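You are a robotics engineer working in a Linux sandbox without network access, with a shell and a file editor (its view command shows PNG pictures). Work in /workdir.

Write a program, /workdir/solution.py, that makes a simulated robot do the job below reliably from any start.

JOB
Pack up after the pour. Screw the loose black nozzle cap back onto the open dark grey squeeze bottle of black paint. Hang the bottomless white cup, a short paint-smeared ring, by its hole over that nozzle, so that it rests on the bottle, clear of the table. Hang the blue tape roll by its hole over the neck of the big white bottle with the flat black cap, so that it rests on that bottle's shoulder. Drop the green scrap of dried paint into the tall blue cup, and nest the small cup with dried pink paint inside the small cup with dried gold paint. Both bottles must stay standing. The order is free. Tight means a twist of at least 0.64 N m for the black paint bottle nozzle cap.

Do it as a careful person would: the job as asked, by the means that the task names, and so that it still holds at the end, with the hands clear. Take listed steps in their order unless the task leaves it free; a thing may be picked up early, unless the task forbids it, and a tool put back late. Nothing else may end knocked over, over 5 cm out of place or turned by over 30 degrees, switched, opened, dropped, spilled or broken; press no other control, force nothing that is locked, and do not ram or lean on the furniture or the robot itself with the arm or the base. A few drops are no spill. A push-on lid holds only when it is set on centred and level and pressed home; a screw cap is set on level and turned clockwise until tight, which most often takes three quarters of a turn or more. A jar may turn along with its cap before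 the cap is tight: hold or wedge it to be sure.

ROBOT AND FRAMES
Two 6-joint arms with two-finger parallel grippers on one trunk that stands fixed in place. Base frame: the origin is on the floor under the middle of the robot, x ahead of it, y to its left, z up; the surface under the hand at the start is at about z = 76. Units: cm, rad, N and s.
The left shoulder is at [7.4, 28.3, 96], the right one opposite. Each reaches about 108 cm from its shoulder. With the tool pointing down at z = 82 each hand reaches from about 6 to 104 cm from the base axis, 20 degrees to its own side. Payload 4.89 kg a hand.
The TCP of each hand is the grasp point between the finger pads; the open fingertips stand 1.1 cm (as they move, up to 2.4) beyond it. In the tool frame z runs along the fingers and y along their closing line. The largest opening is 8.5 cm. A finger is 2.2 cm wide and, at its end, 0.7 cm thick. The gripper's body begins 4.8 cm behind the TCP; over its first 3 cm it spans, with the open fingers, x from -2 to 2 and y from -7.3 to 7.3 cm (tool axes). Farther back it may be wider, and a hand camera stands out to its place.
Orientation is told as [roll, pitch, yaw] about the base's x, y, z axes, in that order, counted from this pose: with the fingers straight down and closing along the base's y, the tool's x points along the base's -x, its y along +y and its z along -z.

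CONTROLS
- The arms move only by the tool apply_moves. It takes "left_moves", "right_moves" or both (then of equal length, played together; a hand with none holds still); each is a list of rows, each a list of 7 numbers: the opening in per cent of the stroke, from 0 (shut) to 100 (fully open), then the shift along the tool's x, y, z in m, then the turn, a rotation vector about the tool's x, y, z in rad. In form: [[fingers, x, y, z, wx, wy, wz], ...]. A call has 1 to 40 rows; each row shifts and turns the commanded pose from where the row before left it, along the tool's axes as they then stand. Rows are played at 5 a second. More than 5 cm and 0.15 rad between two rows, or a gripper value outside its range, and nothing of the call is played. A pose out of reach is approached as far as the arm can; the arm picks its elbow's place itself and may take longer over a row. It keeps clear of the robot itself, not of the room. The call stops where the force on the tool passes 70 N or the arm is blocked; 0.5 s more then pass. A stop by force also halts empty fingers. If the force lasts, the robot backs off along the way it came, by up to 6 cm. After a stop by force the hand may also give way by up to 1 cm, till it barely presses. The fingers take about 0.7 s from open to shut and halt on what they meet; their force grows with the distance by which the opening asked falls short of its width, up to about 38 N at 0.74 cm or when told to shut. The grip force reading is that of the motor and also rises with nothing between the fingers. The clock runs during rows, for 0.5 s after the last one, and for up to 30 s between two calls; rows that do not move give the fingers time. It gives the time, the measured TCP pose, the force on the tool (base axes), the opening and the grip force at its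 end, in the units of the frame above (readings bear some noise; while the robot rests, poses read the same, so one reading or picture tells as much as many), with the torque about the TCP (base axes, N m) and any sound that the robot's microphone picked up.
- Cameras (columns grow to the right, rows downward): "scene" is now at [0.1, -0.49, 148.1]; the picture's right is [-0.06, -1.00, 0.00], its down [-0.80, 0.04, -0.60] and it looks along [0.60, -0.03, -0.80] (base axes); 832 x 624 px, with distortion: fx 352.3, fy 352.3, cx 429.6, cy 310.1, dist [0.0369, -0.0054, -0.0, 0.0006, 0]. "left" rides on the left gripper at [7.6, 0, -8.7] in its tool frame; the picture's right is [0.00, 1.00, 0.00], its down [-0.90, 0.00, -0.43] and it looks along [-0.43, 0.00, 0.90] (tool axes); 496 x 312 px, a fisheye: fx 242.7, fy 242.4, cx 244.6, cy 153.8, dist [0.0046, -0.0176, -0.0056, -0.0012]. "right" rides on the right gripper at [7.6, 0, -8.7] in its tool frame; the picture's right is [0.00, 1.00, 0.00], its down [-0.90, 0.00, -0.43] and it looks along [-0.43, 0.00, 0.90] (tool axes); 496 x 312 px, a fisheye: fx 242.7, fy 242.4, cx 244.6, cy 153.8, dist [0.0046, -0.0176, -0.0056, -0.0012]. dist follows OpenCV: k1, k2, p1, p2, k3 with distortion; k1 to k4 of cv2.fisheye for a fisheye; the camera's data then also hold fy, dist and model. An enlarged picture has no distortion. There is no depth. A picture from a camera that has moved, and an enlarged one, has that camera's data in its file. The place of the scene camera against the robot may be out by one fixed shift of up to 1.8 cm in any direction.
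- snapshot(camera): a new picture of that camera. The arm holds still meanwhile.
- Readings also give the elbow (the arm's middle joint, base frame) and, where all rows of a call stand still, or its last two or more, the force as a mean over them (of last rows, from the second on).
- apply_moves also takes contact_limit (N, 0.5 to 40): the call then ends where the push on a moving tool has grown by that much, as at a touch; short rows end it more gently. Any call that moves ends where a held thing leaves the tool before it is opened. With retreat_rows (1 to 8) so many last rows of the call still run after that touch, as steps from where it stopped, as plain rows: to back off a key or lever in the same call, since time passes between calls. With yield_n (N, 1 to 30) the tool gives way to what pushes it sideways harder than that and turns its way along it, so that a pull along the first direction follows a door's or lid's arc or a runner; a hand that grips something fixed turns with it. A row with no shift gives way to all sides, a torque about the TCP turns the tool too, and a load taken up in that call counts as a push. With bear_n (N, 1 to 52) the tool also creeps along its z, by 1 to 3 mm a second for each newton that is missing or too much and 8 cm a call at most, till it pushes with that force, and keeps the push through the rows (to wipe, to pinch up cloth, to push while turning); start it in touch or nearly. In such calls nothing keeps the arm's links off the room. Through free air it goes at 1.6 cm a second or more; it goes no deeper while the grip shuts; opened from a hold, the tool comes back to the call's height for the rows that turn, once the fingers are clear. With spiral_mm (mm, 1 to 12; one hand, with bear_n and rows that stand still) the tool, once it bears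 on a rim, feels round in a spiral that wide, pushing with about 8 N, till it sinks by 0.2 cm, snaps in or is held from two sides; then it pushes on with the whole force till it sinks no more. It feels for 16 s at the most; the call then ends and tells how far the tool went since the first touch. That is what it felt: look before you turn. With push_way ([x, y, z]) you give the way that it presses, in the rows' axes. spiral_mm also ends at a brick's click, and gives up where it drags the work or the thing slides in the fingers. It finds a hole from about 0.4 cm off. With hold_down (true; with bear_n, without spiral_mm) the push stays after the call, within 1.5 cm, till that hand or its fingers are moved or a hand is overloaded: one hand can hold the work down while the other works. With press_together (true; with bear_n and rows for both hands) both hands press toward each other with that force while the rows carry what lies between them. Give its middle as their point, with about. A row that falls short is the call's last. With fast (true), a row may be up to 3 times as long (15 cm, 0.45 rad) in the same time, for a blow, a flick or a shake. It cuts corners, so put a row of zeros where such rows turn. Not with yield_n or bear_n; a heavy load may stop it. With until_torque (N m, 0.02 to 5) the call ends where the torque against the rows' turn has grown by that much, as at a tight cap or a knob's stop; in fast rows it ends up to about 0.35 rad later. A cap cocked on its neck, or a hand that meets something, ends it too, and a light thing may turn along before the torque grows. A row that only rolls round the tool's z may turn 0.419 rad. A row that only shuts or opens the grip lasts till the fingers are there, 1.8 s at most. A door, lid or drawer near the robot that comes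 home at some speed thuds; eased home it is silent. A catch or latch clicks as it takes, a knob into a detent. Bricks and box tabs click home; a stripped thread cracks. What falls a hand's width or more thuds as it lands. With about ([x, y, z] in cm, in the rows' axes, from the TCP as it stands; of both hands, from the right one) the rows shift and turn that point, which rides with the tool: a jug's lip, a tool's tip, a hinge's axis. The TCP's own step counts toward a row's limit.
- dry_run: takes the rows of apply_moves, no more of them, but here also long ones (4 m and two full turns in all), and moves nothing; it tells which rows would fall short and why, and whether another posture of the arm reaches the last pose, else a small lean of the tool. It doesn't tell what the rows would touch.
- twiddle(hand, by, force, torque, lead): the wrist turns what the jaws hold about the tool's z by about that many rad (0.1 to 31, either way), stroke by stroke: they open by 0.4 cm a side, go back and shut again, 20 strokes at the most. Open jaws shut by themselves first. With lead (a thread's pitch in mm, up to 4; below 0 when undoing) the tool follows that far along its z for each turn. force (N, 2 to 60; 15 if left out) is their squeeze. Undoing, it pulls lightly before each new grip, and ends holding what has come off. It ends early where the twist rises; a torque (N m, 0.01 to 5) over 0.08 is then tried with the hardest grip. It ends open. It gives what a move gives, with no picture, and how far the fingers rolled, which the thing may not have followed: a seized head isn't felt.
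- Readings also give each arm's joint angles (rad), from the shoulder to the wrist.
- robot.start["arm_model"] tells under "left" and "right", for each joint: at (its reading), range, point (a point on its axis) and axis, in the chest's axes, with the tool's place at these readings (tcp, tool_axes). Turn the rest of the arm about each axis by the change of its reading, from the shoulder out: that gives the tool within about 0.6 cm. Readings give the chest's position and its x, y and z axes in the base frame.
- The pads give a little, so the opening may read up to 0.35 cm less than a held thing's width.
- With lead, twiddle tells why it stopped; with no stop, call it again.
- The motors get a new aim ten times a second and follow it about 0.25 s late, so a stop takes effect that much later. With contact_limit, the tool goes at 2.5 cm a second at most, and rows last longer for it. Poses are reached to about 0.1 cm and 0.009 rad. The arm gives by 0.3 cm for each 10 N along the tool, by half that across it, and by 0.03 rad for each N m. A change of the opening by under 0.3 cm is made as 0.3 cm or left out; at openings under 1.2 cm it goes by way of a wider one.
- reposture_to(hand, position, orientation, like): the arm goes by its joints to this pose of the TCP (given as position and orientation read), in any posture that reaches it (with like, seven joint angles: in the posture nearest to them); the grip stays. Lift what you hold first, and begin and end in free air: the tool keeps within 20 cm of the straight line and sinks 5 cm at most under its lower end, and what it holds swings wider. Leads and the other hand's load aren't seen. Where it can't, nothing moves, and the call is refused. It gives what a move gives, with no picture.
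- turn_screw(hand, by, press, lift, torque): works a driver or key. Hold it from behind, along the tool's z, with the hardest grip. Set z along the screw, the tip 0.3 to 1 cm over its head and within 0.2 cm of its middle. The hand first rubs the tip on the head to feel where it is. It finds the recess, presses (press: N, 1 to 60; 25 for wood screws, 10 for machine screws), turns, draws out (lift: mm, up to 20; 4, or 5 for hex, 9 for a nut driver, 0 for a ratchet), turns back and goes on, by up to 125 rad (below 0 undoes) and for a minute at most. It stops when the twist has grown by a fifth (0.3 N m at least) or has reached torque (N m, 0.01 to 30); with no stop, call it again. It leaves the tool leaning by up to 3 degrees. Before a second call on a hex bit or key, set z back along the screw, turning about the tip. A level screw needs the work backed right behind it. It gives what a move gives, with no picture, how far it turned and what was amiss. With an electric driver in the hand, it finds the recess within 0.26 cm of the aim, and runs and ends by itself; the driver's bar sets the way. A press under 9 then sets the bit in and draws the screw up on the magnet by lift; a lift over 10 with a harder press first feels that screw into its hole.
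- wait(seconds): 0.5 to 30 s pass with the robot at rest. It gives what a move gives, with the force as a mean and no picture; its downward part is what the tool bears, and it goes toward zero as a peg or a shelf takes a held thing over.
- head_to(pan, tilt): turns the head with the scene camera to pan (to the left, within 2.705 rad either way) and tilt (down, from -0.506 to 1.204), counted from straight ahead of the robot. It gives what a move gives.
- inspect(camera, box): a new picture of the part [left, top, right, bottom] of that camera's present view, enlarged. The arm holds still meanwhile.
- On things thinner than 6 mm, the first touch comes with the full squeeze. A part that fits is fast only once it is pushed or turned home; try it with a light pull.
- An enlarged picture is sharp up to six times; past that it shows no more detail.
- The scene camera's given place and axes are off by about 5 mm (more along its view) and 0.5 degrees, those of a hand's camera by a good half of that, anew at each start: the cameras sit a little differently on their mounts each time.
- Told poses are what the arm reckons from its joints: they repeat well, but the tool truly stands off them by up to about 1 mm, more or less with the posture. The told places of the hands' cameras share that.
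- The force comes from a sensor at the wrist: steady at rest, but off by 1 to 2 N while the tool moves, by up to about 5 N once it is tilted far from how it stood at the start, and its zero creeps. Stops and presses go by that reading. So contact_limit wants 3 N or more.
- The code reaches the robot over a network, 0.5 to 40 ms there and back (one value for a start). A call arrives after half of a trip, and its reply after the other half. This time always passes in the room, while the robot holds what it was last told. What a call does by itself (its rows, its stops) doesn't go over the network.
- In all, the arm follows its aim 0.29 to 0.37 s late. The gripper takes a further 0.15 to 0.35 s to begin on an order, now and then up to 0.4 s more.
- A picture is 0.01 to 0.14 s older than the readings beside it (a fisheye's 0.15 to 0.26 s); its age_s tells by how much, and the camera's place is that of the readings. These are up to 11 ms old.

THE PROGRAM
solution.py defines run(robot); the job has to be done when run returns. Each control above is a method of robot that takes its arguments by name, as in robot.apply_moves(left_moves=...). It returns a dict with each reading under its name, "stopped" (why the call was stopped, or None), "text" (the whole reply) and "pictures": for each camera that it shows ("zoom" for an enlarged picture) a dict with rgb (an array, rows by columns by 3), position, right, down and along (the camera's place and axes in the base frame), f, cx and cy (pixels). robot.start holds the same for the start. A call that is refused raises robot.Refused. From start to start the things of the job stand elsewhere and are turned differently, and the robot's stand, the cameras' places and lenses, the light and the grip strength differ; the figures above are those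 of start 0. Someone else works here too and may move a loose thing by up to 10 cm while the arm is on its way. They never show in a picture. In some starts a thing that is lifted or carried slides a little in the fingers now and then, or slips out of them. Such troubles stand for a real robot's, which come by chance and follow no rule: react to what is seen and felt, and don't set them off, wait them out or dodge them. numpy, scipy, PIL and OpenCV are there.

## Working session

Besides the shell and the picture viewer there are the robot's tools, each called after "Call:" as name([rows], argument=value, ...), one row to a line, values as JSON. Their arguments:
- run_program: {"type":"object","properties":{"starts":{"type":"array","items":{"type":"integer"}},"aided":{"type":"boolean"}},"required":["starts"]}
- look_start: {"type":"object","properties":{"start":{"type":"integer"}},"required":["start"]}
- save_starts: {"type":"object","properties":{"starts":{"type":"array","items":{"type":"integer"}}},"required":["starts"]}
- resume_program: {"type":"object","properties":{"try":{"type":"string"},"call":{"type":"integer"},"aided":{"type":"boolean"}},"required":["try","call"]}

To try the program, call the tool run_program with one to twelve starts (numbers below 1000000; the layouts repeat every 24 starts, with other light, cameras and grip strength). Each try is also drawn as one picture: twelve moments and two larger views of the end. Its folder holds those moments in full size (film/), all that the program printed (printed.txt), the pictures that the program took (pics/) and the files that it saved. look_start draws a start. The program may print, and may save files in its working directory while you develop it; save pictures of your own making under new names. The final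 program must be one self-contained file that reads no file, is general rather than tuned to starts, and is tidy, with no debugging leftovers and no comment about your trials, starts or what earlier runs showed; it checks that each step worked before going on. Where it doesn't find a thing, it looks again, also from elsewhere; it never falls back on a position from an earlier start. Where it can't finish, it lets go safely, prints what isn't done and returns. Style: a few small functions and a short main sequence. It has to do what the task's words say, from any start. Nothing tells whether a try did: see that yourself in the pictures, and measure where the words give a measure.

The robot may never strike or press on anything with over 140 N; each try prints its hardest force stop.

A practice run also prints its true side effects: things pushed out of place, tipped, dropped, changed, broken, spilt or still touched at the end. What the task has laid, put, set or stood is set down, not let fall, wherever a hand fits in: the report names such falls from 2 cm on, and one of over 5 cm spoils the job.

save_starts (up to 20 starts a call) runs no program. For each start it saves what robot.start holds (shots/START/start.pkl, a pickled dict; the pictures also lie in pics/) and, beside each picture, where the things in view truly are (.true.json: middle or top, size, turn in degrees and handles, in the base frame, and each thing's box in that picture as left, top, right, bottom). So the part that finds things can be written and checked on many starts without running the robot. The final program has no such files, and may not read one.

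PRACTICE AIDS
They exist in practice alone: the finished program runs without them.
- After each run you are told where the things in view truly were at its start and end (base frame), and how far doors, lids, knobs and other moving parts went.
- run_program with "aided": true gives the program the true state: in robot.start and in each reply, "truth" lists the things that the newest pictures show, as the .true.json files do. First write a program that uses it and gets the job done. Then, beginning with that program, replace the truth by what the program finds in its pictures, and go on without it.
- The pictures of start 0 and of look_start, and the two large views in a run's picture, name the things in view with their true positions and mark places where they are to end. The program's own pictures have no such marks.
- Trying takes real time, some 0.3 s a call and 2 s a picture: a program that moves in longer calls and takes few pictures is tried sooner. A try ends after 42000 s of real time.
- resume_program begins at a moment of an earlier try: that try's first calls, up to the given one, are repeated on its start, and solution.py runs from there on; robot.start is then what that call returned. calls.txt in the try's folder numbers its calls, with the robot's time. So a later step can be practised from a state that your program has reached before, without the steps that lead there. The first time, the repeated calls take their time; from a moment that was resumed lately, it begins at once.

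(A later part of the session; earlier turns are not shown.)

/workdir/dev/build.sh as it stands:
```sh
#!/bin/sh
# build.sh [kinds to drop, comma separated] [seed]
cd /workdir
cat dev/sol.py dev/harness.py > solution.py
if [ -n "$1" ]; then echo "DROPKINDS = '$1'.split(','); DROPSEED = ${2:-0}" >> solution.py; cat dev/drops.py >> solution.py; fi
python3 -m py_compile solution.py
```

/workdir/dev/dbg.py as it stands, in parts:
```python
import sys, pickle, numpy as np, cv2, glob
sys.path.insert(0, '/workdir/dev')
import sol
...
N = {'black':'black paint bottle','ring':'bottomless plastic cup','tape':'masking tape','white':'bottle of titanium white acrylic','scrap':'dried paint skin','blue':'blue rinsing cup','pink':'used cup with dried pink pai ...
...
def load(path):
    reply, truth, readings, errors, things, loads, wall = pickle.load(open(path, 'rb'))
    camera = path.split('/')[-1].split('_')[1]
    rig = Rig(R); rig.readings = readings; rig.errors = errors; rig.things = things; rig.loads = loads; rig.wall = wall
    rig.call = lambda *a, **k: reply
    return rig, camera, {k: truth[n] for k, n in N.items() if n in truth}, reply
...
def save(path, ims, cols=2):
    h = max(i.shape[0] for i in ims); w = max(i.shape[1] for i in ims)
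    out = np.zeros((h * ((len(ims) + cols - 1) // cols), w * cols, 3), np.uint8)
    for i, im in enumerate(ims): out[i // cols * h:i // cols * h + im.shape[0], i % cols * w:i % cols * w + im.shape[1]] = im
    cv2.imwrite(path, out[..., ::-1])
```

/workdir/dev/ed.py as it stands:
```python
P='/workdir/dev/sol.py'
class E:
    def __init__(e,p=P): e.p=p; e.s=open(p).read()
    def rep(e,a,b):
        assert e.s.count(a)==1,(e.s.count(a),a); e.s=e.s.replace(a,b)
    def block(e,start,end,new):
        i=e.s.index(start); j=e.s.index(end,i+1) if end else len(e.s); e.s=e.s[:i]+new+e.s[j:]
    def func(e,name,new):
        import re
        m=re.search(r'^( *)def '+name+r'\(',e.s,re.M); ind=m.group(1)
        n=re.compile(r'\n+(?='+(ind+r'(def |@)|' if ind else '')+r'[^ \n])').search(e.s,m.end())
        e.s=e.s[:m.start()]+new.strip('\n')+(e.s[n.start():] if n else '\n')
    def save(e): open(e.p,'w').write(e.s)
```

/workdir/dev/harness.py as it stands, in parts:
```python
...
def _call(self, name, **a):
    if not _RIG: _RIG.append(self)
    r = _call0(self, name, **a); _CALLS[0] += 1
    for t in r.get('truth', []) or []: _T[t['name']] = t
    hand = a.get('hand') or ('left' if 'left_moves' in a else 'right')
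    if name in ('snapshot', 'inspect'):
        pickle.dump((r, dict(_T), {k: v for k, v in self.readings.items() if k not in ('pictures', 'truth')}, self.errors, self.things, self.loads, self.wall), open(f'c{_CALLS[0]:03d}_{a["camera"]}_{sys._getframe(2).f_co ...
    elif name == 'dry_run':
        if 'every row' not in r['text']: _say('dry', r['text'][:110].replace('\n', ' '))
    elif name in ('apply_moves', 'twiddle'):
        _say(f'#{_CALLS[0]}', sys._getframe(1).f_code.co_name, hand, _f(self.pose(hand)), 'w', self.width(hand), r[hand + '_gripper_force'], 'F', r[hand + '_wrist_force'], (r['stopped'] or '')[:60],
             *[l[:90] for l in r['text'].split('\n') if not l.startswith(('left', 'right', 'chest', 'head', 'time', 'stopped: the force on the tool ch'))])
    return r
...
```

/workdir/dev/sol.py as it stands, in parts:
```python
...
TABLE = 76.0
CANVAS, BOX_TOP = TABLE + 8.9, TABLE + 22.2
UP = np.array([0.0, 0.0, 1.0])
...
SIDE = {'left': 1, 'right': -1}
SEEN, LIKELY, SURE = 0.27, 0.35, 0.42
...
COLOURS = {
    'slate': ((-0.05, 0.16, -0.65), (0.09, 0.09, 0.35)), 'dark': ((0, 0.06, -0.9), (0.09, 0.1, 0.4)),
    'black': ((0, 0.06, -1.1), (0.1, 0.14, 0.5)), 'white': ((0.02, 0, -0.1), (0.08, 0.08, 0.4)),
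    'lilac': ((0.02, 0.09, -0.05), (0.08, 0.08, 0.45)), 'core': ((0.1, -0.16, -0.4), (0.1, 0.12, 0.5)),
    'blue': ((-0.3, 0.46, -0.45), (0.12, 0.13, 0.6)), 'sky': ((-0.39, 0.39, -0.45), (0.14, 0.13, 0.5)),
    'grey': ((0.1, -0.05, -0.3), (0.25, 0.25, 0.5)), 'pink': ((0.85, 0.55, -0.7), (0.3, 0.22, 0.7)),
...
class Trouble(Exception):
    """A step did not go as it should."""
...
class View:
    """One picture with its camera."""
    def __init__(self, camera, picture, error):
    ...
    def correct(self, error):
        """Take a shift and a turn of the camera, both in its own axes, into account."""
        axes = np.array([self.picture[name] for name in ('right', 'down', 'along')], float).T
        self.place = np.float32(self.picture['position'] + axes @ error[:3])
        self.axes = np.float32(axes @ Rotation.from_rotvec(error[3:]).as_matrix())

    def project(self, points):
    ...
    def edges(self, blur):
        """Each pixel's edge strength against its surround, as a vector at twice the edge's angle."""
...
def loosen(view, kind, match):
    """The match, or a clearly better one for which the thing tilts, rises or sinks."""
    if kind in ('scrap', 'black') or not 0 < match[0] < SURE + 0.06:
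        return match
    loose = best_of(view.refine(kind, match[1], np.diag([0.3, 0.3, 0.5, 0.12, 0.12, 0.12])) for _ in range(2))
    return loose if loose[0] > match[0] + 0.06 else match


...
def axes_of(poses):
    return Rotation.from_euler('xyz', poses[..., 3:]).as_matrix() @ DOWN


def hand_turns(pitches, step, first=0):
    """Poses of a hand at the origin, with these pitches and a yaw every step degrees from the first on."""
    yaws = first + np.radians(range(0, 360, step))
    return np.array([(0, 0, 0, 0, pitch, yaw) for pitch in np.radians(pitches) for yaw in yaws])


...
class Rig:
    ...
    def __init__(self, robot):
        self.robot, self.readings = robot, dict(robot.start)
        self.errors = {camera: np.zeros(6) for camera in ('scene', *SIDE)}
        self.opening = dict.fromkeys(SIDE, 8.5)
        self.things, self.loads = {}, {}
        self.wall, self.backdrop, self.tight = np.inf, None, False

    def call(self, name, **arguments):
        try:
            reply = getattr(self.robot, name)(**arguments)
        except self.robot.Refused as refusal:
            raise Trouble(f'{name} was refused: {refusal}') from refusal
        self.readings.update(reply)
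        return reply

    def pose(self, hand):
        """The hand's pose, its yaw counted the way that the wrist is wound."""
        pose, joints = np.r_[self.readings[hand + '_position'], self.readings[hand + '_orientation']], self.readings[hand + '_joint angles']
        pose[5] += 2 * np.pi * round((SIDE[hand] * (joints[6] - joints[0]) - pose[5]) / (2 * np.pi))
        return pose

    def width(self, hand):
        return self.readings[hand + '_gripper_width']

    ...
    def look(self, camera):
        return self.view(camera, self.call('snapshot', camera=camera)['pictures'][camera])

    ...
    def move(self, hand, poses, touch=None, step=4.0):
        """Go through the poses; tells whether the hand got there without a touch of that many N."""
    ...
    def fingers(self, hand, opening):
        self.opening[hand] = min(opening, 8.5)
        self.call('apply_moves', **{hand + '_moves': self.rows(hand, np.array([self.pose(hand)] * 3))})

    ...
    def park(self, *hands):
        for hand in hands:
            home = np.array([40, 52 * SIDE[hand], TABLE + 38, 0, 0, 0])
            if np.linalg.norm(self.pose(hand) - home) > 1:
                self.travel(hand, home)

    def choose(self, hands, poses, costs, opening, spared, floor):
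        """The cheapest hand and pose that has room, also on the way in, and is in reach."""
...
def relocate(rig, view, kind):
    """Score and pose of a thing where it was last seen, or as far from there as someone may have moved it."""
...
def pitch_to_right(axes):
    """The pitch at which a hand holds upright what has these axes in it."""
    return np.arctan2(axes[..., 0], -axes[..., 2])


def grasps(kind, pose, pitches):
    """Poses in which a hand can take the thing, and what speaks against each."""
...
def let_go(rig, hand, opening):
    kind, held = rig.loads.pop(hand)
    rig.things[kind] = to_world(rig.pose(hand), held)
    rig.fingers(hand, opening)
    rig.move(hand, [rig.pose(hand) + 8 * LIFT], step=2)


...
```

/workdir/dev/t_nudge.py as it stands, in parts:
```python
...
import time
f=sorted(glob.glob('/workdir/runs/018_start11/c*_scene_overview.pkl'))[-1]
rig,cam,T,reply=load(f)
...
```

```bash
cd /workdir && cat > dev/v1.py <<'E'
import sys; sys.path.insert(0,'/workdir/dev')
from dbg import *
from scipy.signal import find_peaks
def prof(v,xs,z,ys):
    x,y=np.meshgrid(xs,ys,indexing='ij')
    u,w=v.project(np.dstack([x,y,0*x+z]))
    return cv2.remap(v.edges(1),u,w,cv2.INTER_LINEAR)[...,0].mean(1)
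for d in sorted(glob.glob('/workdir/runs/0[12][07]_start*')):
    fs=sorted(glob.glob(d+'/c*_scene_overview.pkl'))
    if len(fs)<2: continue
    rig,cam,T,reply=load(fs[0]); x0,y0=T['black']['centre'][:2]
    rig,cam,T,reply=load(fs[1]); v=rig.look('scene')
    xs=np.arange(-25,80,0.1); out=d[-11:]
    for z in (BOX_TOP,TABLE):
        p=prof(v,xs+x0,z,y0+np.arange(-25,25,0.5))
        i,_=find_peaks(p,height=0.3,distance=5)
        out+=' | '+' '.join(f'{xs[k]:.1f}:{p[k]:.2f}' for k in i if (z>80 and (5<xs[k]<20 or xs[k]>55)) or (z<80 and (xs[k]<-15 or 8<xs[k]<20)))
    print(out)
E
python3 dev/v1.py
```

```text
/017_start1 | 10.9:0.38 12.2:0.31 76.6:0.66 | -19.4:0.46 -18.1:0.80 16.2:0.31
/017_start3 | 11.0:0.35 76.2:0.68 | -22.8:0.33 -18.1:0.66
/017_start4 | 11.5:0.31 12.2:0.34 76.4:0.65 | -19.3:0.52 -18.0:0.80
/017_start7 | 10.9:0.34 12.3:0.39 76.8:0.68 | -19.4:0.53 -18.2:0.80
/017_start8 | 10.7:0.32 11.9:0.33 75.8:0.65 | -19.3:0.46 -18.0:0.82 16.1:0.30
/017_start9 | 10.8:0.38 12.2:0.34 77.3:0.66 | -19.4:0.51 -18.2:0.82 16.2:0.32
020_start14 | 11.2:0.33 76.7:0.66 | -22.8:0.35 -18.0:0.77 13.0:0.32
020_start15 | 11.5:0.36 12.1:0.35 77.0:0.68 | -19.3:0.49 -18.0:0.78 16.4:0.31
020_start16 | 10.8:0.33 12.2:0.41 77.3:0.69 | -19.4:0.49 -18.1:0.82 16.4:0.31
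020_start17 | 11.1:0.31 12.4:0.30 75.3:0.64 | -19.1:0.42 -18.0:0.75 15.7:0.39
020_start18 | 10.8:0.35 12.2:0.31 76.9:0.66 | -19.5:0.53 -18.2:0.80 16.2:0.30
020_start19 | 11.0:0.32 12.6:0.35 77.1:0.69 | -19.2:0.42 -18.2:0.82 16.0:0.36
020_start20 | 11.4:0.32 12.8:0.34 76.3:0.70 | -19.2:0.52 -18.1:0.82 15.9:0.36
020_start21 | 11.0:0.36 12.5:0.30 75.3:0.67 | -19.1:0.47 -18.0:0.81 15.7:0.40
020_start22 | 11.2:0.34 12.6:0.39 77.3:0.70 | -19.1:0.35 -18.0:0.81 16.2:0.36
020_start23 | 10.8:0.37 12.0:0.34 76.5:0.66 | -19.6:0.40 -18.1:0.80
020_start24 | 11.2:0.31 76.9:0.66 | -18.2:0.77
```

```bash
cd /workdir && cat > dev/v1.py <<'E'
import sys; sys.path.insert(0,'/workdir/dev')
from dbg import *
d='/workdir/runs/020_start22'
fs=sorted(glob.glob(d+'/c*_scene_overview.pkl'))
rig,cam,T,reply=load(fs[0]); x0,y0=T['black']['centre'][:2]
rig,cam,T,reply=load(fs[1]); v=rig.look('scene'); s=4
im=cv2.resize(v.picture['rgb'],None,fx=s,fy=s,interpolation=cv2.INTER_CUBIC)
for x,z,c in ((12.1,TABLE,(255,0,0)),(12.1,BOX_TOP,(255,0,0)),(15,TABLE,(0,255,0))):
    for y in range(-36,37,4):
        u,w=v.project(np.array([x0+x,y+y0,z])); cv2.circle(im,(int((u+.5)*s),int((w+.5)*s)),2,c,-1)
save('/workdir/pics/a.png',[im[110*s:340*s,250*s:600*s]],1)
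E
python3 dev/v1.py; grep -n -A12 "nudge" runs/020_start22/log.txt | head -50 | cut -c1-200
```

```text
96:  nudge (cap) #53 t=96
97-    choose (left,[54.95 31.27 77.27 0.00 -0.70 -0.52]) room [-0.15] wall 57.92
98-    #55 fingers left [39.98 51.95 114.04 0.00 -0.00 0.01] w 0.0 23.8 F [0.1, -0.3, 0.4] 
99-    #56 move left [49.29 34.49 84.96 -0.00 -0.70 -0.53] w 0.0 24.2 F [-0.3, -2.5, 0.5] 
100-    #57 move left [54.05 31.72 78.55 -0.01 -0.70 -0.52] w 0.0 24.1 F [-0.5, -2.4, 0.4] stopped in row 20 (left hand): the force on the tool changed stopped in row 20 (left hand): the force on the 
101-    #58 move left [48.38 34.94 86.05 -0.00 -0.70 -0.52] w 0.0 24.3 F [-0.3, -2.6, 0.2] 
102-  arrived (cap) #58 t=111
103-    #59 move left [40.01 51.92 114.22 0.00 -0.00 0.00] w 0.0 24.4 F [-0.1, -0.2, 0.4] 
104-    track cap 0.45 (0.08,[44.06 0.09 98.00 0.00 0.00 1.00]) ERR [-10.14 -25.01 20.40] tilt 0/127
105-    track cap 2 (0.13,[42.52 0.18 98.70 -0.34 0.04 0.94]) ERR [-11.68 -24.92 21.10] tilt 20/127
106-    loosen cap (0.13,[42.52 0.18 98.70 -0.34 0.04 0.94]) ERR [-11.68 -24.92 21.10] tilt 20/127
107-    -> False
108-  survey ((cap)) #61 t=114
--
117:  nudge (cap) #63 t=114
118-    choose (left,[54.89 31.27 77.27 0.00 -0.70 -0.52]) room [-0.15] wall 57.92
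119-    #65 fingers left [40.02 51.92 114.22 0.01 -0.00 0.00] w 0.0 23.6 F [0.2, -0.1, 0.4] 
120-    #66 move left [49.23 34.39 84.91 -0.00 -0.69 -0.53] w 0.0 24.4 F [-0.7, -2.5, 0.8] 
121-    #67 move left [53.93 31.90 78.56 -0.00 -0.69 -0.52] w 0.0 23.7 F [-0.2, -3.0, 1.6] stopped in row 19 (left hand): the force on the tool changed stopped in row 19 (left hand): the force on the 
122-    #68 move left [48.28 35.13 86.14 -0.00 -0.70 -0.52] w 0.0 24.2 F [-0.2, -2.4, 0.2] 
123-  arrived (cap) #68 t=128
124-    #69 move left [40.10 51.95 114.16 0.00 0.00 0.00] w 0.0 24.5 F [0.0, -0.1, -0.1] 
125-    track cap 0.45 (0.08,[44.03 0.07 98.00 0.00 0.00 1.00]) ERR [-10.17 -25.03 20.40] tilt 0/127
126-    track cap 2 (0.12,[42.39 0.95 98.70 -0.25 0.59 0.77]) ERR [-11.81 -24.15 21.10] tilt 40/127
127-    loosen cap (0.12,[42.39 0.95 98.70 -0.25 0.59 0.77]) ERR [-11.81 -24.15 21.10] tilt 40/127
128-    -> False
129-  survey ((cap)) #71 t=131
--
147:  nudge (cap) #77 t=138
148-    choose (left,[55.06 31.39 77.27 0.00 -0.70 -0.52]) room [-0.15] wall 57.92
149-    #79 fingers left [55.84 21.95 110.04 -0.00 0.00 0.00] w 0.0 24.1 F [-0.1, -0.1, -0.1] 
150-    #80 move left [49.65 34.67 84.90 0.00 -0.70 -0.53] w 0.0 23.8 F [-0.1, -2.4, 1.1] 
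151-    #81 move left [54.25 31.73 78.54 -0.00 -0.71 -0.53] w 0.0 24.3 F [-0.2, -2.0, 0.5] stopped in row 19 (left hand): the force on the tool changed stopped in row 19 (left hand): the force on the 
152-    #82 move left [48.61 35.03 86.09 -0.00 -0.71 -0.53] w 0.0 24.1 F [-0.1, -2.5, 0.2] 
153-  arrived (cap) #82 t=152
154-    #83 move left [40.13 51.91 114.17 0.00 0.01 0.00] w 0.0 24.4 F [0.2, 0.1, 0.0] 
155-    track cap 0.45 (0.09,[44.07 0.08 98.00 0.00 0.00 1.00]) ERR [-10.13 -25.02 20.40] tilt 0/127
156-    track cap 2 (0.12,[42.54 0.20 98.70 -0.34 0.05 0.94]) ERR [-11.66 -24.90 21.10] tilt 20/127
157-    loosen cap (0.12,[42.54 0.20 98.70 -0.34 0.05 0.94]) ERR [-11.66 -24.90 21.10] tilt 20/127
158-    -> False
159-  survey ((cap)) #85 t=155
--
177:  nudge (cap) #91 t=163
178-    choose (left,[55.09 31.36 77.27 0.00 -0.70 -0.52]) room [-0.15] wall 57.92
179-    #93 fingers left [55.93 22.03 109.88 0.00 0.00 0.00] w 0.0 17.0 F [-0.2, 0.0, -0.2] 
180-    #94 move left [49.52 34.60 85.01 0.00 -0.70 -0.52] w 0.0 16.9 F [-0.5, -2.0, 0.6] 
181-    #95 move left [54.37 31.83 78.55 0.00 -0.70 -0.52] w 0.0 17.4 F [-0.2, -2.1, 1.1] stopped in row 20 (left hand): the force on the tool changed stopped in row 20 (left hand): the force on the t
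182-    #96 move left [48.70 35.08 86.08 0.00 -0.70 -0.52] w 0.0 16.8 F [-0.1, -2.3, 0.1] 
183-  arrived (cap) #96 t=176
184-    #97 move left [40.30 52.00 114.15 0.01 0.00 -0.01] w 0.0 16.9 F [-0.1, -0.5, 0.1] 
```

View /workdir/pics/a.png

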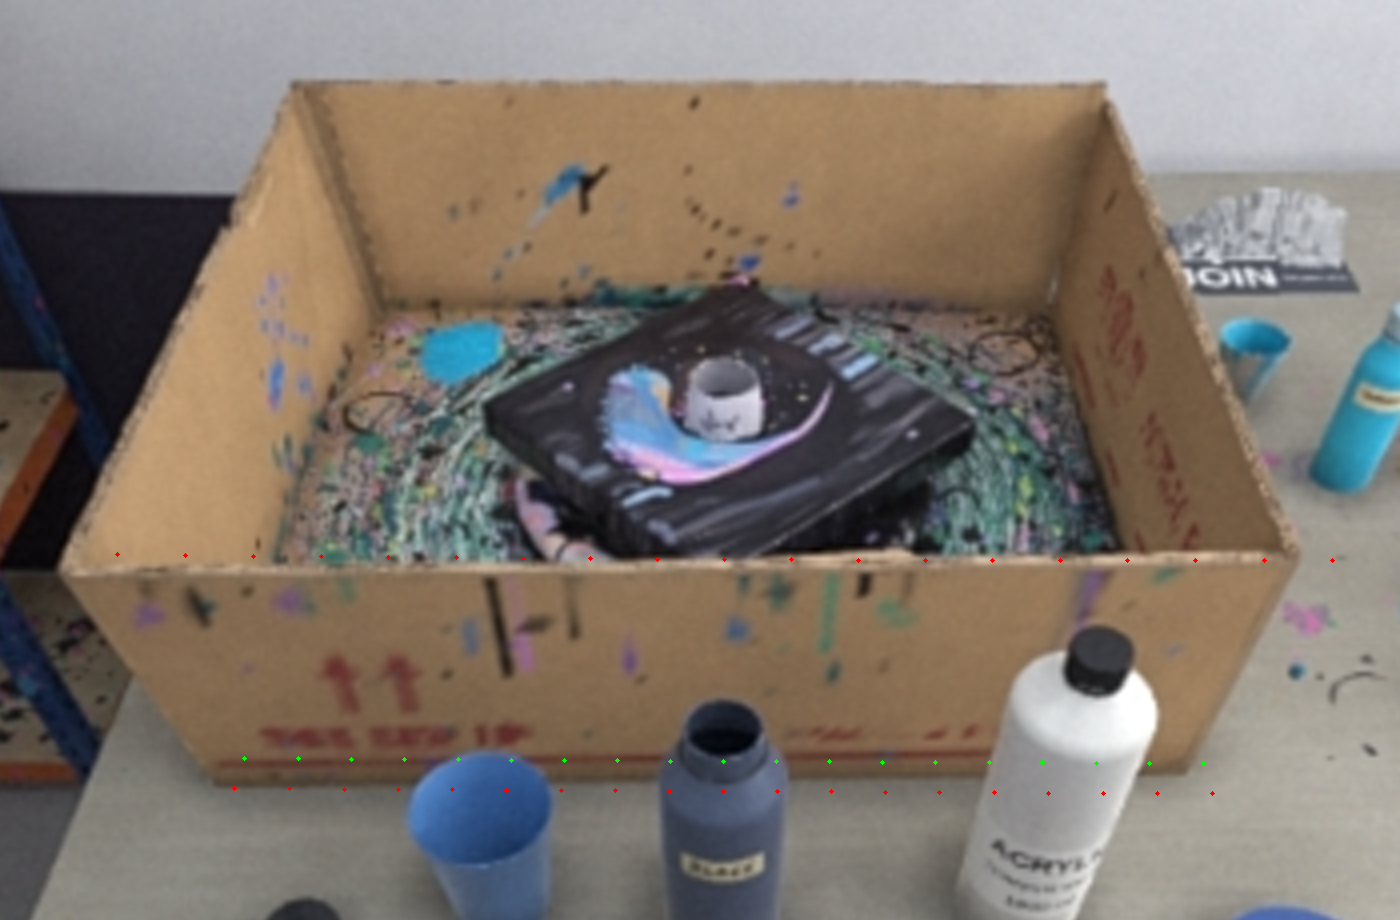

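```bash
cd /workdir && cat > dev/v1.py <<'E'
import sys,json; sys.path.insert(0,'/workdir/dev')
from dbg import *
def prof(v,xs,z,ys,blur=1):
    x,y=np.meshgrid(xs,ys,indexing='ij')
    u,w=v.project(np.dstack([x,y,0*x+z]))
    return cv2.remap(v.edges(blur),u,w,cv2.INTER_LINEAR)[...,0].mean(1)
for s in range(40):
    st=pickle.load(open(f'/workdir/shots/{s}/start.pkl','rb'))
    T={t['name']:t for t in json.load(open(f'/workdir/shots/{s}/pics/000_scene.true.json'))}
    x0,y0=T[N['black']]['centre'][:2]
    out=f'{s:2d}'
    for cam in ('scene','left','right'):
        v=View(cam,st['pictures'][cam],np.zeros(6))
        if cam=='scene':
            xs=np.arange(40,80,0.1); ys=np.arange(-20,20,0.5)
            p=prof(v,xs-30.1,TABLE,ys)+prof(v,xs,BOX_TOP,ys)+prof(v,xs+64.5,BOX_TOP,ys,4)
            i=p.argmax(); q=p.copy(); q[max(i-25,0):i+25]=0
            out+=f' wall {xs[i]-x0:.1f} {p[i]:.2f} 2nd {q.max():.2f}'
        x,y=np.meshgrid(x0+np.arange(-16,10,.5),np.arange(-30,30,.5)+y0); u,w=v.project(np.dstack([x,y,0*x+TABLE]))
        ok=cv2.remap(v.free,u,w,cv2.INTER_NEAREST)>0
        c=np.median(cv2.remap(v.colour,u,w,cv2.INTER_LINEAR)[ok],0)
        out+=f' | {cam} {c[0]:.2f} {c[1]:.2f} {c[2]:.2f} n{ok.mean():.1f}'
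    print(out)
E
python3 dev/v1.py
```

```text
Traceback (most recent call last):
  File "/workdir/dev/v1.py", line 9, in <module>
    T={t['name']:t for t in json.load(open(f'/workdir/shots/{s}/pics/000_scene.true.json'))}
       ~^^^^^^^^
TypeError: string indices must be integers, not 'str'
```

```bash
cd /workdir && sed -i "s/for t in json.load(open(f'\/workdir\/shots\/{s}\/pics\/000_scene.true.json'))}/for t in json.load(open(f'\/workdir\/shots\/{s}\/pics\/000_scene.true.json'))['things']}/" dev/v1.py && python3 dev/v1.py
```

```text
 0 wall 12.9 1.74 2nd 0.56 | scene -0.01 -0.02 -0.20 n1.0 | left 0.02 -0.03 -0.07 n0.7 | right 0.01 -0.02 -0.08 n1.0
 1 wall 12.1 1.54 2nd 0.69 | scene 0.04 -0.05 -0.19 n1.0 | left 0.00 -0.02 -0.02 n0.9 | right -0.02 -0.02 -0.07 n1.0
 2 wall 13.0 1.32 2nd 0.96 | scene 0.08 -0.11 -0.11 n1.0 | left 0.04 -0.05 -0.01 n1.0 | right 0.01 -0.04 -0.09 n0.9
 3 wall 12.7 1.05 2nd 0.22 | scene -0.03 -0.04 -0.29 n1.0 | left 0.00 -0.02 -0.12 n0.5 | right 0.02 -0.12 -0.15 n1.0
 4 wall 12.2 1.72 2nd 0.67 | scene 0.07 -0.09 -0.25 n1.0 | left 0.03 -0.07 -0.06 n1.0 | right 0.06 -0.09 -0.09 n1.0
 5 wall 12.3 1.70 2nd 0.52 | scene 0.05 -0.05 -0.23 n1.0 | left 0.05 -0.05 -0.06 n0.9 | right 0.06 -0.06 -0.07 n0.9
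 6 wall 12.1 1.51 2nd 0.54 | scene 0.04 -0.08 -0.23 n1.0 | left 0.01 -0.09 -0.04 n0.8 | right 0.03 -0.08 -0.08 n0.9
 7 wall 12.4 1.87 2nd 0.74 | scene 0.04 -0.07 -0.13 n1.0 | left 0.03 -0.05 -0.04 n1.0 | right 0.04 -0.06 -0.10 n1.0
 8 wall 13.0 1.83 2nd 0.77 | scene -0.01 -0.05 -0.11 n1.0 | left -0.02 -0.03 -0.02 n1.0 | right -0.01 -0.05 -0.11 n1.0
 9 wall 12.2 1.43 2nd 0.73 | scene 0.05 -0.01 -0.20 n1.0 | left 0.01 0.02 -0.03 n0.9 | right 0.04 -0.02 -0.06 n1.0
10 wall 13.3 1.62 2nd 0.84 | scene -0.02 -0.03 -0.20 n1.0 | left -0.01 -0.02 -0.04 n1.0 | right 0.02 -0.05 -0.10 n1.0
11 wall 11.9 1.61 2nd 0.60 | scene 0.04 -0.03 -0.16 n1.0 | left 0.02 -0.01 0.01 n1.0 | right 0.01 -0.02 -0.08 n1.0
12 wall 11.8 1.42 2nd 0.61 | scene 0.02 -0.04 -0.28 n1.0 | left 0.02 -0.04 -0.02 n1.0 | right 0.02 -0.05 -0.11 n1.0
13 wall 11.4 1.71 2nd 0.77 | scene -0.00 -0.04 -0.21 n1.0 | left 0.04 -0.04 -0.01 n1.0 | right 0.02 -0.06 -0.16 n0.9
14 wall 12.1 1.51 2nd 0.61 | scene 0.03 -0.06 -0.27 n1.0 | left 0.01 -0.03 -0.04 n0.9 | right 0.01 -0.03 -0.08 n0.9
15 wall 14.9 0.82 2nd 0.49 | scene 0.06 -0.07 -0.07 n1.0 | left 0.04 -0.04 0.02 n1.0 | right 0.03 -0.05 -0.08 n1.0
16 wall 13.2 1.55 2nd 0.96 | scene 0.03 -0.04 -0.21 n1.0 | left 0.01 -0.01 -0.02 n1.0 | right 0.04 -0.04 -0.08 n0.9
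17 wall 11.8 1.23 2nd 0.30 | scene 0.03 -0.05 -0.23 n1.0 | left 0.03 -0.03 -0.14 n0.6 | right 0.04 -0.05 -0.10 n1.0
18 wall 12.5 1.25 2nd 0.76 | scene -0.04 0.04 -0.15 n1.0 | left 0.01 0.00 -0.03 n1.0 | right 0.04 0.00 -0.10 n1.0
19 wall 12.6 1.66 2nd 0.94 | scene 0.02 -0.04 -0.20 n1.0 | left 0.03 -0.03 0.01 n1.0 | right 0.03 -0.04 -0.09 n0.9
20 wall 11.3 1.81 2nd 0.60 | scene 0.05 -0.06 -0.26 n1.0 | left 0.03 -0.03 -0.06 n1.0 | right 0.01 -0.04 -0.10 n1.0
21 wall 11.6 1.58 2nd 0.61 | scene 0.00 -0.04 -0.20 n1.0 | left 0.02 -0.03 -0.00 n1.0 | right 0.01 -0.03 -0.18 n0.7
22 wall 12.8 1.53 2nd 0.87 | scene 0.01 -0.04 -0.22 n1.0 | left 0.01 -0.01 -0.04 n1.0 | right 0.01 -0.03 -0.10 n0.9
23 wall 12.7 1.79 2nd 0.67 | scene 0.06 -0.06 -0.13 n1.0 | left 0.02 -0.04 -0.03 n1.0 | right 0.05 -0.06 -0.09 n1.0
24 wall 11.8 0.69 2nd 0.32 | scene 0.02 -0.06 -0.31 n1.0 | left 0.04 -0.05 -0.06 n0.8 | right 0.06 -0.05 -0.09 n1.0
25 wall 12.8 1.40 2nd 0.81 | scene 0.12 -0.16 -0.27 n1.0 | left 0.05 -0.07 -0.01 n1.0 | right 0.07 -0.08 -0.08 n1.0
26 wall 12.1 1.77 2nd 0.58 | scene 0.01 -0.03 -0.22 n1.0 | left 0.04 -0.03 -0.03 n0.9 | right 0.00 -0.03 -0.12 n1.0
27 wall 12.6 0.87 2nd 0.27 | scene 0.02 -0.04 -0.14 n1.0 | left 0.06 -0.06 -0.03 n0.9 | right -0.01 -0.02 -0.08 n1.0
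28 wall 12.8 1.73 2nd 0.78 | scene 0.05 -0.04 -0.12 n1.0 | left 0.01 -0.02 -0.02 n1.0 | right 0.04 -0.04 -0.14 n1.0
29 wall 11.4 1.27 2nd 0.59 | scene 0.02 -0.04 -0.16 n1.0 | left 0.06 -0.07 -0.05 n0.8 | right 0.04 -0.05 -0.08 n1.0
30 wall 12.7 1.56 2nd 0.88 | scene -0.04 -0.01 -0.22 n1.0 | left 0.06 -0.05 -0.06 n0.8 | right 0.04 -0.06 -0.10 n0.9
31 wall 11.4 1.85 2nd 0.93 | scene -0.01 -0.03 -0.27 n1.0 | left 0.03 -0.05 -0.05 n1.0 | right 0.00 -0.04 -0.13 n1.0
32 wall 11.7 1.71 2nd 0.81 | scene 0.00 -0.03 -0.26 n1.0 | left -0.01 -0.03 -0.02 n1.0 | right -0.01 -0.03 -0.08 n1.0
33 wall 12.4 1.19 2nd 0.70 | scene 0.05 -0.07 -0.35 n1.0 | left 0.05 -0.06 -0.02 n0.9 | right 0.08 -0.08 -0.10 n1.0
34 wall 12.5 1.98 2nd 0.73 | scene 0.05 -0.06 -0.27 n1.0 | left -0.00 -0.04 -0.07 n1.0 | right 0.00 -0.03 -0.08 n1.0
35 wall 11.8 1.62 2nd 0.71 | scene 0.06 -0.08 -0.18 n1.0 | left 0.03 -0.05 -0.03 n1.0 | right 0.04 -0.06 -0.10 n1.0
36 wall 11.6 1.62 2nd 0.79 | scene 0.04 -0.05 -0.14 n1.0 | left 0.01 -0.06 -0.04 n1.0 | right -0.01 -0.03 -0.09 n1.0
37 wall 13.5 1.43 2nd 0.89 | scene 0.04 -0.06 -0.10 n1.0 | left -0.01 -0.02 -0.05 n1.0 | right -0.03 -0.01 -0.09 n0.9
38 wall 11.5 1.13 2nd 0.20 | scene 0.03 -0.07 -0.21 n1.0 | left -0.03 -0.01 -0.04 n0.5 | right 0.01 -0.05 -0.06 n1.0
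39 wall 11.7 1.09 2nd 0.63 | scene 0.03 -0.02 -0.13 n1.0 | left 0.03 -0.03 -0.03 n1.0 | right 0.06 -0.05 -0.09 n1.0
```

```bash
cd /workdir && cp dev/sol.py dev/sol_v2.py && cat > dev/e1.py <<'E'
import sys; sys.path.insert(0,'/workdir/dev')
from ed import E
e=E()
e.rep("""CANVAS, BOX_TOP = TABLE + 8.9, TABLE + 22.2
""","""CANVAS, BOX_TOP = TABLE + 8.9, TABLE + 22.2
APRON, BOX_DEPTH = 30.1, 64.5  # from the box's near wall to the table's front edge and to its own far wall
""")
e.rep("""    'cardboard': ((0.22, -0.3, -0.3), (0.06, 0.08, 0.5)),
}
""","""}
TABLE_HUE = (0.025, -0.045)
""")
e.block("# Openings round, on and asked","class Trouble",'''# Openings round a thing, on it, asked of it and to let it go; where the pads hold it: along its axis, short of
# the tips and to the side; the hand's roll; and by how many rad the fingers may slant against the thing.
Grip = namedtuple('Grip', 'wide width tight release along depth aside roll slant')
GRIPS = {
    'black': Grip(8.5, 7.1, 6.4, 8.5, 1.8, 0.8, 0, 0, 1),
    'cap': Grip(7.2, 5.1, 0, 6.5, -1.3, 0.7, 0, 0, 2),
    'scrap': Grip(6.6, 4.2, 3.9, 5.4, 0, 0.6, 0, 0, 0.3),
    'pink': Grip(8.5, 6.1, 5.6, 7.5, 2.4, 0.9, 0, 0, 2.4),
    'tape': Grip(4.5, 1.95, 0, 2.6, 0.4, 0.85, 4.7, 0, 0.8),
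    'ring': Grip(3, 0.2, 0, 1.4, 0.6, 0.85, 2.85, -0.14, 0.6),
    'fallen ring': Grip(8.5, 6.35, 5.3, 8.5, 0, 1.2, 0, 0, 2.7),
}
# What a thing goes on or into, the height of its middle there, the play in that height, and how far the
# hand moves on to see past it.
Goal = namedtuple('Goal', 'base height play ahead')
GOALS = {
    'cap': Goal('black', 22, 0.45, 3), 'scrap': Goal('blue', 10.5, 2, 4), 'pink': Goal('gold', 5, 0.8, 3),
    'tape': Goal('white', 21.9, 1.9, 0), 'ring': Goal('cap', 20, 1.5, 3),
}


''')
e.rep("""    def __init__(self, camera, picture, error):
        self.camera, self.picture, self.maps = camera, picture, {}
        self.correct(error)
        self.log = np.log(picture['rgb'].astype(np.float32) + 15)
""","""    def __init__(self, camera, picture, error, tint):
        self.camera, self.picture, self.maps = camera, picture, {}
        self.correct(error)
        self.log = np.log(picture['rgb'].astype(np.float32) + 15) - np.float32([tint[0], 0, tint[1]])
""")
e.func('plan','''
    def plan(self, image, low, high, level):
        """An image of this view, laid out on a level plane between two corners in cells of 1/8 cm."""
        x, y = np.meshgrid(*[np.arange(a, b, 0.125) for a, b in zip(low, high)], indexing='ij')
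        return cv2.remap(image, *self.project(np.dstack([x, y, np.full_like(x, level)])), cv2.INTER_LINEAR)
''')
e.rep("""    green, places = view.plan('green', np.subtract(low, 3), np.add(high, 3), level)
    count, labels""","""    low, high, (middle, spread) = np.subtract(low, 3), np.add(high, 3), COLOURS['green']
    green = (((view.plan(view.colour, low, high, level) - middle) / spread) ** 2).sum(2) < 6
    green &= view.plan(view.free, low, high, level) > 0.5
    count, labels""")
e.rep("points = places[labels == label]","points = low + np.argwhere(labels == label) / 8")
e.func('box_front','''
def box_front(view):
    """The x of the cardboard box's near wall, from the box's two long rims and the table's front edge."""
    lines = [(-APRON, TABLE, 1), (0, BOX_TOP, 1), (BOX_DEPTH, BOX_TOP, 4)]
    strength = sum(view.plan(view.edges(blur)[..., 0], (40 + x, -20), (80 + x, 20), z).mean(1)[:300] for x, z, blur in lines)
    if strength.max() < 0.5:
        raise Trouble('the table with the cardboard box is not in sight')
    return 40 + strength.argmax() / 8


def table_tint(view, wall):
    """By how much the colour of the table in front of the box is off in a view."""
    strip = (wall - APRON + 2, -30), (wall - 2, 30), TABLE
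    hues = view.plan(view.colour, *strip)[view.plan(view.free, *strip) > 0.5, :2]
    return np.median(hues, 0) - TABLE_HUE if len(hues) > 10000 else np.zeros(2)
''')
e.rep("""        self.opening = dict.fromkeys(SIDE, 8.5)
        self.things, self.loads = {}, {}
""","""        self.tints = dict.fromkeys(self.errors, (0, 0))
        self.opening = dict.fromkeys(SIDE, 8.5)
        self.things, self.loads, self.grips = {}, {}, {}
""")
e.rep("view = View(camera, picture, self.errors[camera])","view = View(camera, picture, self.errors[camera], self.tints[camera])")
e.rep('''def overview(rig):
    """A view from the head with the known things left out; notes which of them have been moved."""
    rig.park(*SIDE)
    view = rig.look('scene')
    rig.wall = box_front(view)
''','''def face_table(rig):
    """Turn the head to the table, and learn from the table's colour how each camera is tinted."""
    views = {camera: rig.view(camera, picture) for camera, picture in rig.robot.start['pictures'].items()}
    rig.call('head_to', pan=0, tilt=0.9)
    rig.park(*SIDE)
    rig.wall = box_front(rig.look('scene'))
    rig.tints.update({camera: table_tint(view, rig.wall) for camera, view in views.items()})


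def overview(rig):
    """A view from the head with the known things left out; notes which of them have been moved."""
    rig.park(*SIDE)
    view = rig.look('scene')
    rig.wall = box_front(view)
''')
e.rep("""    views, (x, y) = [('scene', rig.look('scene'))], rig.things['black'][:2]
""","""    if 'black' not in rig.things:
        raise Trouble('the black bottle is not in sight')
    views, (x, y) = [('scene', rig.look('scene'))], rig.things['black'][:2]
""")
e.rep("""def grasps(kind, pose, pitches):
    \"\"\"Poses in which a hand can take the thing, and what speaks against each.\"\"\"
    grip, axis = GRIPS[kind], np.cross(pose[3:], UP) if kind == 'scrap' else pose[3:]
    poses = hand_turns(pitches, 15, np.arctan2(axis[1], axis[0]) if abs(axis[2]) < 0.98 else 0)
    axes = axes_of(poses)
""","""def grasps(kind, pose, grip, pitches):
    \"\"\"Poses in which a hand can take the thing, and what speaks against each.\"\"\"
    axis = np.cross(pose[3:], UP) if kind == 'scrap' else pose[3:]
    poses = hand_turns(pitches, 15, np.arctan2(axis[1], axis[0]) if abs(axis[2]) < 0.98 else 0)
    poses[:, 3] = grip.roll
    axes = axes_of(poses)
""")
e.rep("""        hand, grasp = rig.choose(hands, *grasps(kind, pose, pitches), GRIPS[kind].wide, pose, floor)
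        rig.park(*set(hands) - {hand})
        rig.opening[hand] = GRIPS[kind].wide
""","""        grip = GRIPS['fallen ring' if kind == 'ring' and pose[5] < 0.85 else kind]
        hand, grasp = rig.choose(hands, *grasps(kind, pose, grip, pitches), grip.wide, pose, floor)
        rig.park(*set(hands) - {hand})
        rig.grips[hand], rig.opening[hand] = grip, grip.wide
""")
e.rep("""        for back in (4, 0, 0):
            view = rig.look(hand)
            score, seen = loosen(view, kind, relocate(rig, view, kind))
            if score < SEEN:
                break
""","""        for back, least in ((4, SEEN), (0, 0.8 * SEEN), (0, 0.6 * SEEN)):
            view = rig.look(hand)
            score, seen = loosen(view, kind, relocate(rig, view, kind))
            if score < least:
                break
""")
e.rep("""        if score < SEEN:
            raise Trouble(f'lost sight of the {kind}')""","""        if score < least:
            raise Trouble(f'lost sight of the {kind}')""")
e.rep("rig.fingers(hand, GRIPS[kind].tight)","rig.fingers(hand, rig.grips[hand].tight)")
e.rep("""    return hand in rig.loads and rig.width(hand) > 0.5 and rig""","""    return hand in rig.loads and rig.width(hand) > rig.grips[hand].width / 5 and rig""")
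e.rep("give = 1 - rig.width(hand) / GRIPS[kind].width if GRIPS[kind].tight else 0","give = 1 - rig.width(hand) / rig.grips[hand].width if rig.grips[hand].tight else 0")
e.rep("poses = np.array([(0, 0, 0, 0, pitch, yaw) for yaw in yaws])","poses = np.array([(0, 0, 0, rig.grips[hand].roll, pitch, yaw) for yaw in yaws])")
e.rep("def let_go(rig, hand, opening):","def let_go(rig, hand):")
e.rep("    rig.fingers(hand, opening)\n    rig.move(hand, [rig.pose(hand) + 8","    rig.fingers(hand, rig.grips[hand].release)\n    rig.move(hand, [rig.pose(hand) + 8")
e.rep("0 * poses[:, 0], goal.release, base","0 * poses[:, 0], rig.grips[hand].release, base")
e.rep("return let_go(rig, hand, goal.release)","return let_go(rig, hand)")
e.rep("np.repeat(costs, 12), GOALS[kind].release, None","np.repeat(costs, 12), rig.grips[hand].release, None")
e.rep("    let_go(rig, hand, GOALS[kind].release)","    let_go(rig, hand)")
e.rep("""    if kind == 'cap' or kind != 'scrap' and abs(pitch_to_right(rig.loads[hand][1][3:])) > 0.82:
        return""","""    askew = kind != 'scrap' and abs(pitch_to_right(rig.loads[hand][1][3:])) > 0.82
    if askew or kind == 'cap' or rig.grips[hand] != GRIPS[kind]:
        return""")
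e.rep("        rig.call('head_to', pan=0, tilt=0.9)\n        survey","        face_table(rig)\n        survey")
e.save()
E
python3 dev/e1.py && python3 - <<'E'
import re
s=open('/workdir/dev/harness.py').read()
s=s.replace("self.things, self.loads, self.wall), open","self.things, self.loads, self.wall, self.tints, self.grips), open")
open('/workdir/dev/harness.py','w').write(s)
s=open('/workdir/dev/dbg.py').read()
s=s.replace("loads, wall = pickle","loads, wall, *more = pickle").replace("    rig.call = lambda","    if more: rig.tints, rig.grips = more\n    rig.call = lambda")
open('/workdir/dev/dbg.py','w').write(s)
E
cat > dev/v1.py <<'E'
import sys,json; sys.path.insert(0,'/workdir/dev')
from dbg import *
for d in sorted(glob.glob('/workdir/runs/0[12][078]_start*')):
    fs=sorted(glob.glob(d+'/c*_scene_overview.pkl')); out=d[-11:]
    for i,f in enumerate(fs[:7]):
        rig,cam,T,reply=load(f)
        if not i: x0=T['black']['centre'][0]
        v=rig.look('scene'); out+=f' {box_front(v)-x0:.1f}'
    print(out,table_tint(v,x0+12).round(2))
E
python3 dev/v1.py; sh dev/build.sh; rm -rf runs/011_* runs/015_* runs/016_*; df -h /workdir | tail -1
```

```text
/017_start1 12.1 12.1 12.1 12.1 12.1 12.1 12.1 [ 0.02 -0.01]
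/017_start3 12.6 12.0 11.9 12.0 11.9 12.0 11.9 [-0.05  0.  ]
/017_start4 12.0 12.1 12.1 12.1 12.1 12.1 12.1 [ 0.04 -0.04]
/017_start7 12.5 12.0 12.0 12.0 12.0 12.0 12.0 [ 0.02 -0.02]
/017_start8 13.0 12.1 12.1 12.1 12.1 12.1 12.1 [-0.03 -0.  ]
/017_start9 12.2 12.0 12.0 12.0 12.0 12.0 12.0 [0.02 0.03]
018_start10 13.2 12.1 12.1 12.1 12.1 12.1 12.1 [-0.04  0.01]
018_start11 11.9 11.9 11.9 11.9 11.9 11.9 11.9 [0.01 0.02]
018_start12 11.8 12.0 12.0 12.0 12.0 12.0 12.0 [-0.01  0.01]
018_start13 11.5 12.0 12.0 12.0 12.0 12.0 12.0 [-0.03  0.  ]
020_start14 12.2 12.1 12.1 12.1 12.1 12.1 12.1 [ 0.   -0.01]
020_start15 14.9 12.0 12.0 12.0 12.0 12.0 12.0 [ 0.04 -0.02]
020_start16 13.4 12.0 12.0 12.0 12.0 12.0 12.0 [-0.    0.01]
020_start17 11.8 12.2 12.2 12.2 12.2 12.2 12.2 [ 0. -0.]
020_start18 12.5 11.9 11.9 11.9 11.9 11.9 11.9 [-0.07  0.09]
020_start19 12.6 12.1 12.0 12.1 12.1 12.1 12.0 [-0.  0.]
020_start20 11.4 12.0 12.0 12.0 12.0 12.0 12.0 [ 0.02 -0.02]
020_start21 11.8 12.1 12.1 12.1 12.1 12.1 12.1 [-0.02  0.01]
020_start22 12.8 12.1 12.1 12.1 12.1 12.1 12.1 [-0.01  0.  ]
020_start23 12.9 12.0 12.0 12.0 12.0 12.0 12.0 [ 0.03 -0.02]
020_start24 12.0 11.9 11.9 11.9 11.9 11.9 11.9 [-0.01 -0.01]
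020_start25 12.8 [ 0.09 -0.11]
/dev/vda        252G  3.6G   78G   5% /
```

Call:
run_program(starts=[25,15], aided=true)

```text
start 25: the program crashed; ended at 53 s after 24 calls; force stops 0; side effects: none; picture: runs/021_start25/film.png
truly, at the start (base frame, cm): black paint bottle middle [50.0, 15.0, 86.4], turned -90.0 degrees; bottomless plastic cup middle [95.0, 15.0, 86.8], turned -90.0 degrees; masking tape middle [45.0, -22.0, 77.2], turned -90.0 degrees; bottle of titanium white acrylic middle [52.0, -5.0, 88.4], turned -90.0 degrees; dried paint skin middle [38.9, 26.9, 76.6], turned 0.0 degrees; blue rinsing cup middle [52.0, 30.0, 81.5], turned -90.0 degrees; used cup with dried pink paint middle [39.0, 7.0, 79.0], turned -90.0 degrees; used cup with dried gold paint middle [39.0, -7.0, 79.0], turned -90.0 degrees; titanium white acrylic cap middle [52.0, -5.0, 100.3], turned -90.0 degrees
truly, at the end (base frame, cm): black paint bottle middle [50.0, 15.0, 86.4], turned -90.0 degrees; bottomless plastic cup middle [95.0, 15.0, 86.8], turned -90.0 degrees; masking tape middle [45.0, -22.0, 77.2], turned -90.0 degrees; bottle of titanium white acrylic middle [52.0, -5.0, 88.4], turned -90.0 degrees; dried paint skin middle [38.9, 26.9, 76.6], turned 0.0 degrees; blue rinsing cup middle [52.0, 30.0, 81.5], turned -90.0 degrees; used cup with dried pink paint middle [39.0, 7.0, 79.0], turned -90.0 degrees; used cup with dried gold paint middle [39.0, -7.0, 79.0], turned -90.0 degrees; titanium white acrylic cap middle [52.0, -5.0, 100.3], turned -90.0 degrees; black paint bottle nozzle cap middle [49.0, 43.0, 78.3], turned -90.0 degrees
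Traceback (most recent call last):
  File "solution.py", line 1061, in run
    try: _run0(robot)
         ~~~~~^^^^^^^
  File "solution.py", line 991, in run
    if GOALS[kind].base not in undone and bring(rig, kind):
                                          ~~~~~^^^^^^^^^^^
  File "solution.py", line 1021, in g
    try: r = fn(*a, **k)
             ~~^^^^^^^^^
  File "solution.py", line 975, in bring
    shift(rig, kind)
    ~~~~~^^^^^^^^^^^
  File "solution.py", line 954, in shift
    return screw_on(rig)
  File "solution.py", line 1021, in g
    try: r = fn(*a, **k)
             ~~^^^^^^^^^
  File "solution.py", line 933, in screw_on
    approach(rig, 'black', ['right'], (-65, -55))
    ~~~~~~~~^^^^^^^^^^^^^^^^^^^^^^^^^^^^^^^^^^^^^
  File "solution.py", line 1021, in g
    try: r = fn(*a, **k)
             ~~^^^^^^^^^
  File "solution.py", line 747, in approach
    view = rig.look(hand)
  File "solution.py", line 471, in look
    return self.view(camera, self.call('snapshot', camera=camera)['pictures'][camera])
                             ~~~~~~~~~^^^^^^^^^^^^^^^^^^^^^^^^^^^
  File "solution.py", line 1046, in _call
    pickle.dump((r, dict(_T), {k: v for k, v in self.readings.items() if k not in ('pictures', 'truth')}, self.errors, self.things, self.loads, self.wall, self.tints, self.grips), open(f'c{_CALLS[0]:03d}_{a["camera"]}_{sys._getframe(2).f_code.co_name}.pkl', 'wb'))
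    ~~~~~~~~~~~^^^^^^^^^^^^^^^^^^^^^^^^^^^^^^^^^^^^^^^^^^^^^^^^^^^^^^^^^^^^^^^^^^^^^^^^^^^^^^^^^^^^^^^^^^^^^^^^^^^^^^^^^^^^^^^^^^^^^^^^^^^^^^^^^^^^^^^^^^^^^^^^^^^^^^^^^^^^^^^^^^^^^^^^^^^^^^^^^^^^^^^^^^^^^^^^^^^^^^^^^^^^^^^^^^^^^^^^^^^^^^^^^^^^^^^^^^^^^^^^^^^^^^^^^
_pickle.PicklingError: Can't pickle <class '<run_path>.Grip'>: import of module '<run_path>' failed

start 15: the program crashed; ended at 51 s after 24 calls; force stops 0; side effects: none; picture: runs/021_start15/film.png
truly, at the start (base frame, cm): black paint bottle middle [50.0, -5.0, 86.4], turned -90.0 degrees; bottomless plastic cup middle [95.0, -5.0, 86.8], turned -90.0 degrees; masking tape middle [45.0, -42.0, 77.2], turned -90.0 degrees; bottle of titanium white acrylic middle [52.0, -25.0, 88.4], turned -90.0 degrees; dried paint skin middle [38.9, 6.9, 76.6], turned 0.0 degrees; blue rinsing cup middle [52.0, 10.0, 81.5], turned -90.0 degrees; used cup with dried pink paint middle [39.0, -13.0, 79.0], turned -90.0 degrees; used cup with dried gold paint middle [39.0, -27.0, 79.0], turned -90.0 degrees; titanium white acrylic cap middle [52.0, -25.0, 100.3], turned -90.0 degrees
truly, at the end (base frame, cm): black paint bottle middle [50.0, -5.0, 86.4], turned -90.0 degrees; bottomless plastic cup middle [95.0, -5.0, 86.8], turned -90.0 degrees; masking tape middle [45.0, -42.0, 77.2], turned -90.0 degrees; bottle of titanium white acrylic middle [52.0, -25.0, 88.4], turned -90.0 degrees; dried paint skin middle [38.9, 6.9, 76.6], turned 0.0 degrees; blue rinsing cup middle [52.0, 10.0, 81.5], turned -90.0 degrees; used cup with dried pink paint middle [39.0, -13.0, 79.0], turned -90.0 degrees; used cup with dried gold paint middle [39.0, -27.0, 79.0], turned -90.0 degrees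; titanium white acrylic cap middle [52.0, -25.0, 100.3], turned -90.0 degrees; black paint bottle nozzle cap middle [49.0, 23.0, 78.3], turned -90.0 degrees
Traceback (most recent call last):
  File "solution.py", line 1061, in run
    try: _run0(robot)
         ~~~~~^^^^^^^
  File "solution.py", line 991, in run
    if GOALS[kind].base not in undone and bring(rig, kind):
                                          ~~~~~^^^^^^^^^^^
  File "solution.py", line 1021, in g
    try: r = fn(*a, **k)
             ~~^^^^^^^^^
  File "solution.py", line 975, in bring
    shift(rig, kind)
    ~~~~~^^^^^^^^^^^
  File "solution.py", line 954, in shift
    return screw_on(rig)
  File "solution.py", line 1021, in g
    try: r = fn(*a, **k)
             ~~^^^^^^^^^
  File "solution.py", line 933, in screw_on
    approach(rig, 'black', ['right'], (-65, -55))
    ~~~~~~~~^^^^^^^^^^^^^^^^^^^^^^^^^^^^^^^^^^^^^
  File "solution.py", line 1021, in g
    try: r = fn(*a, **k)
             ~~^^^^^^^^^
  File "solution.py", line 747, in approach
    view = rig.look(hand)
  File "solution.py", line 471, in look
    return self.view(camera, self.call('snapshot', camera=camera)['pictures'][camera])
                             ~~~~~~~~~^^^^^^^^^^^^^^^^^^^^^^^^^^^
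  File "solution.py", line 1046, in _call
    pickle.dump((r, dict(_T), {k: v for k, v in self.readings.items() if k not in ('pictures', 'truth')}, self.errors, self.things, self.loads, self.wall, self.tints, self.grips), open(f'c{_CALLS[0]:03d}_{a["camera"]}_{sys._getframe(2).f_code.co_name}.pkl', 'wb'))
    ~~~~~~~~~~~^^^^^^^^^^^^^^^^^^^^^^^^^^^^^^^^^^^^^^^^^^^^^^^^^^^^^^^^^^^^^^^^^^^^^^^^^^^^^^^^^^^^^^^^^^^^^^^^^^^^^^^^^^^^^^^^^^^^^^^^^^^^^^^^^^^^^^^^^^^^^^^^^^^^^^^^^^^^^^^^^^^^^^^^^^^^^^^^^^^^^^^^^^^^^^^^^^^^^^^^^^^^^^^^^^^^^^^^^^^^^^^^^^^^^^^^^^^^^^^^^^^^^^^^^
_pickle.PicklingError: Can't pickle <class '<run_path>.Grip'>: import of module '<run_path>' failed
```

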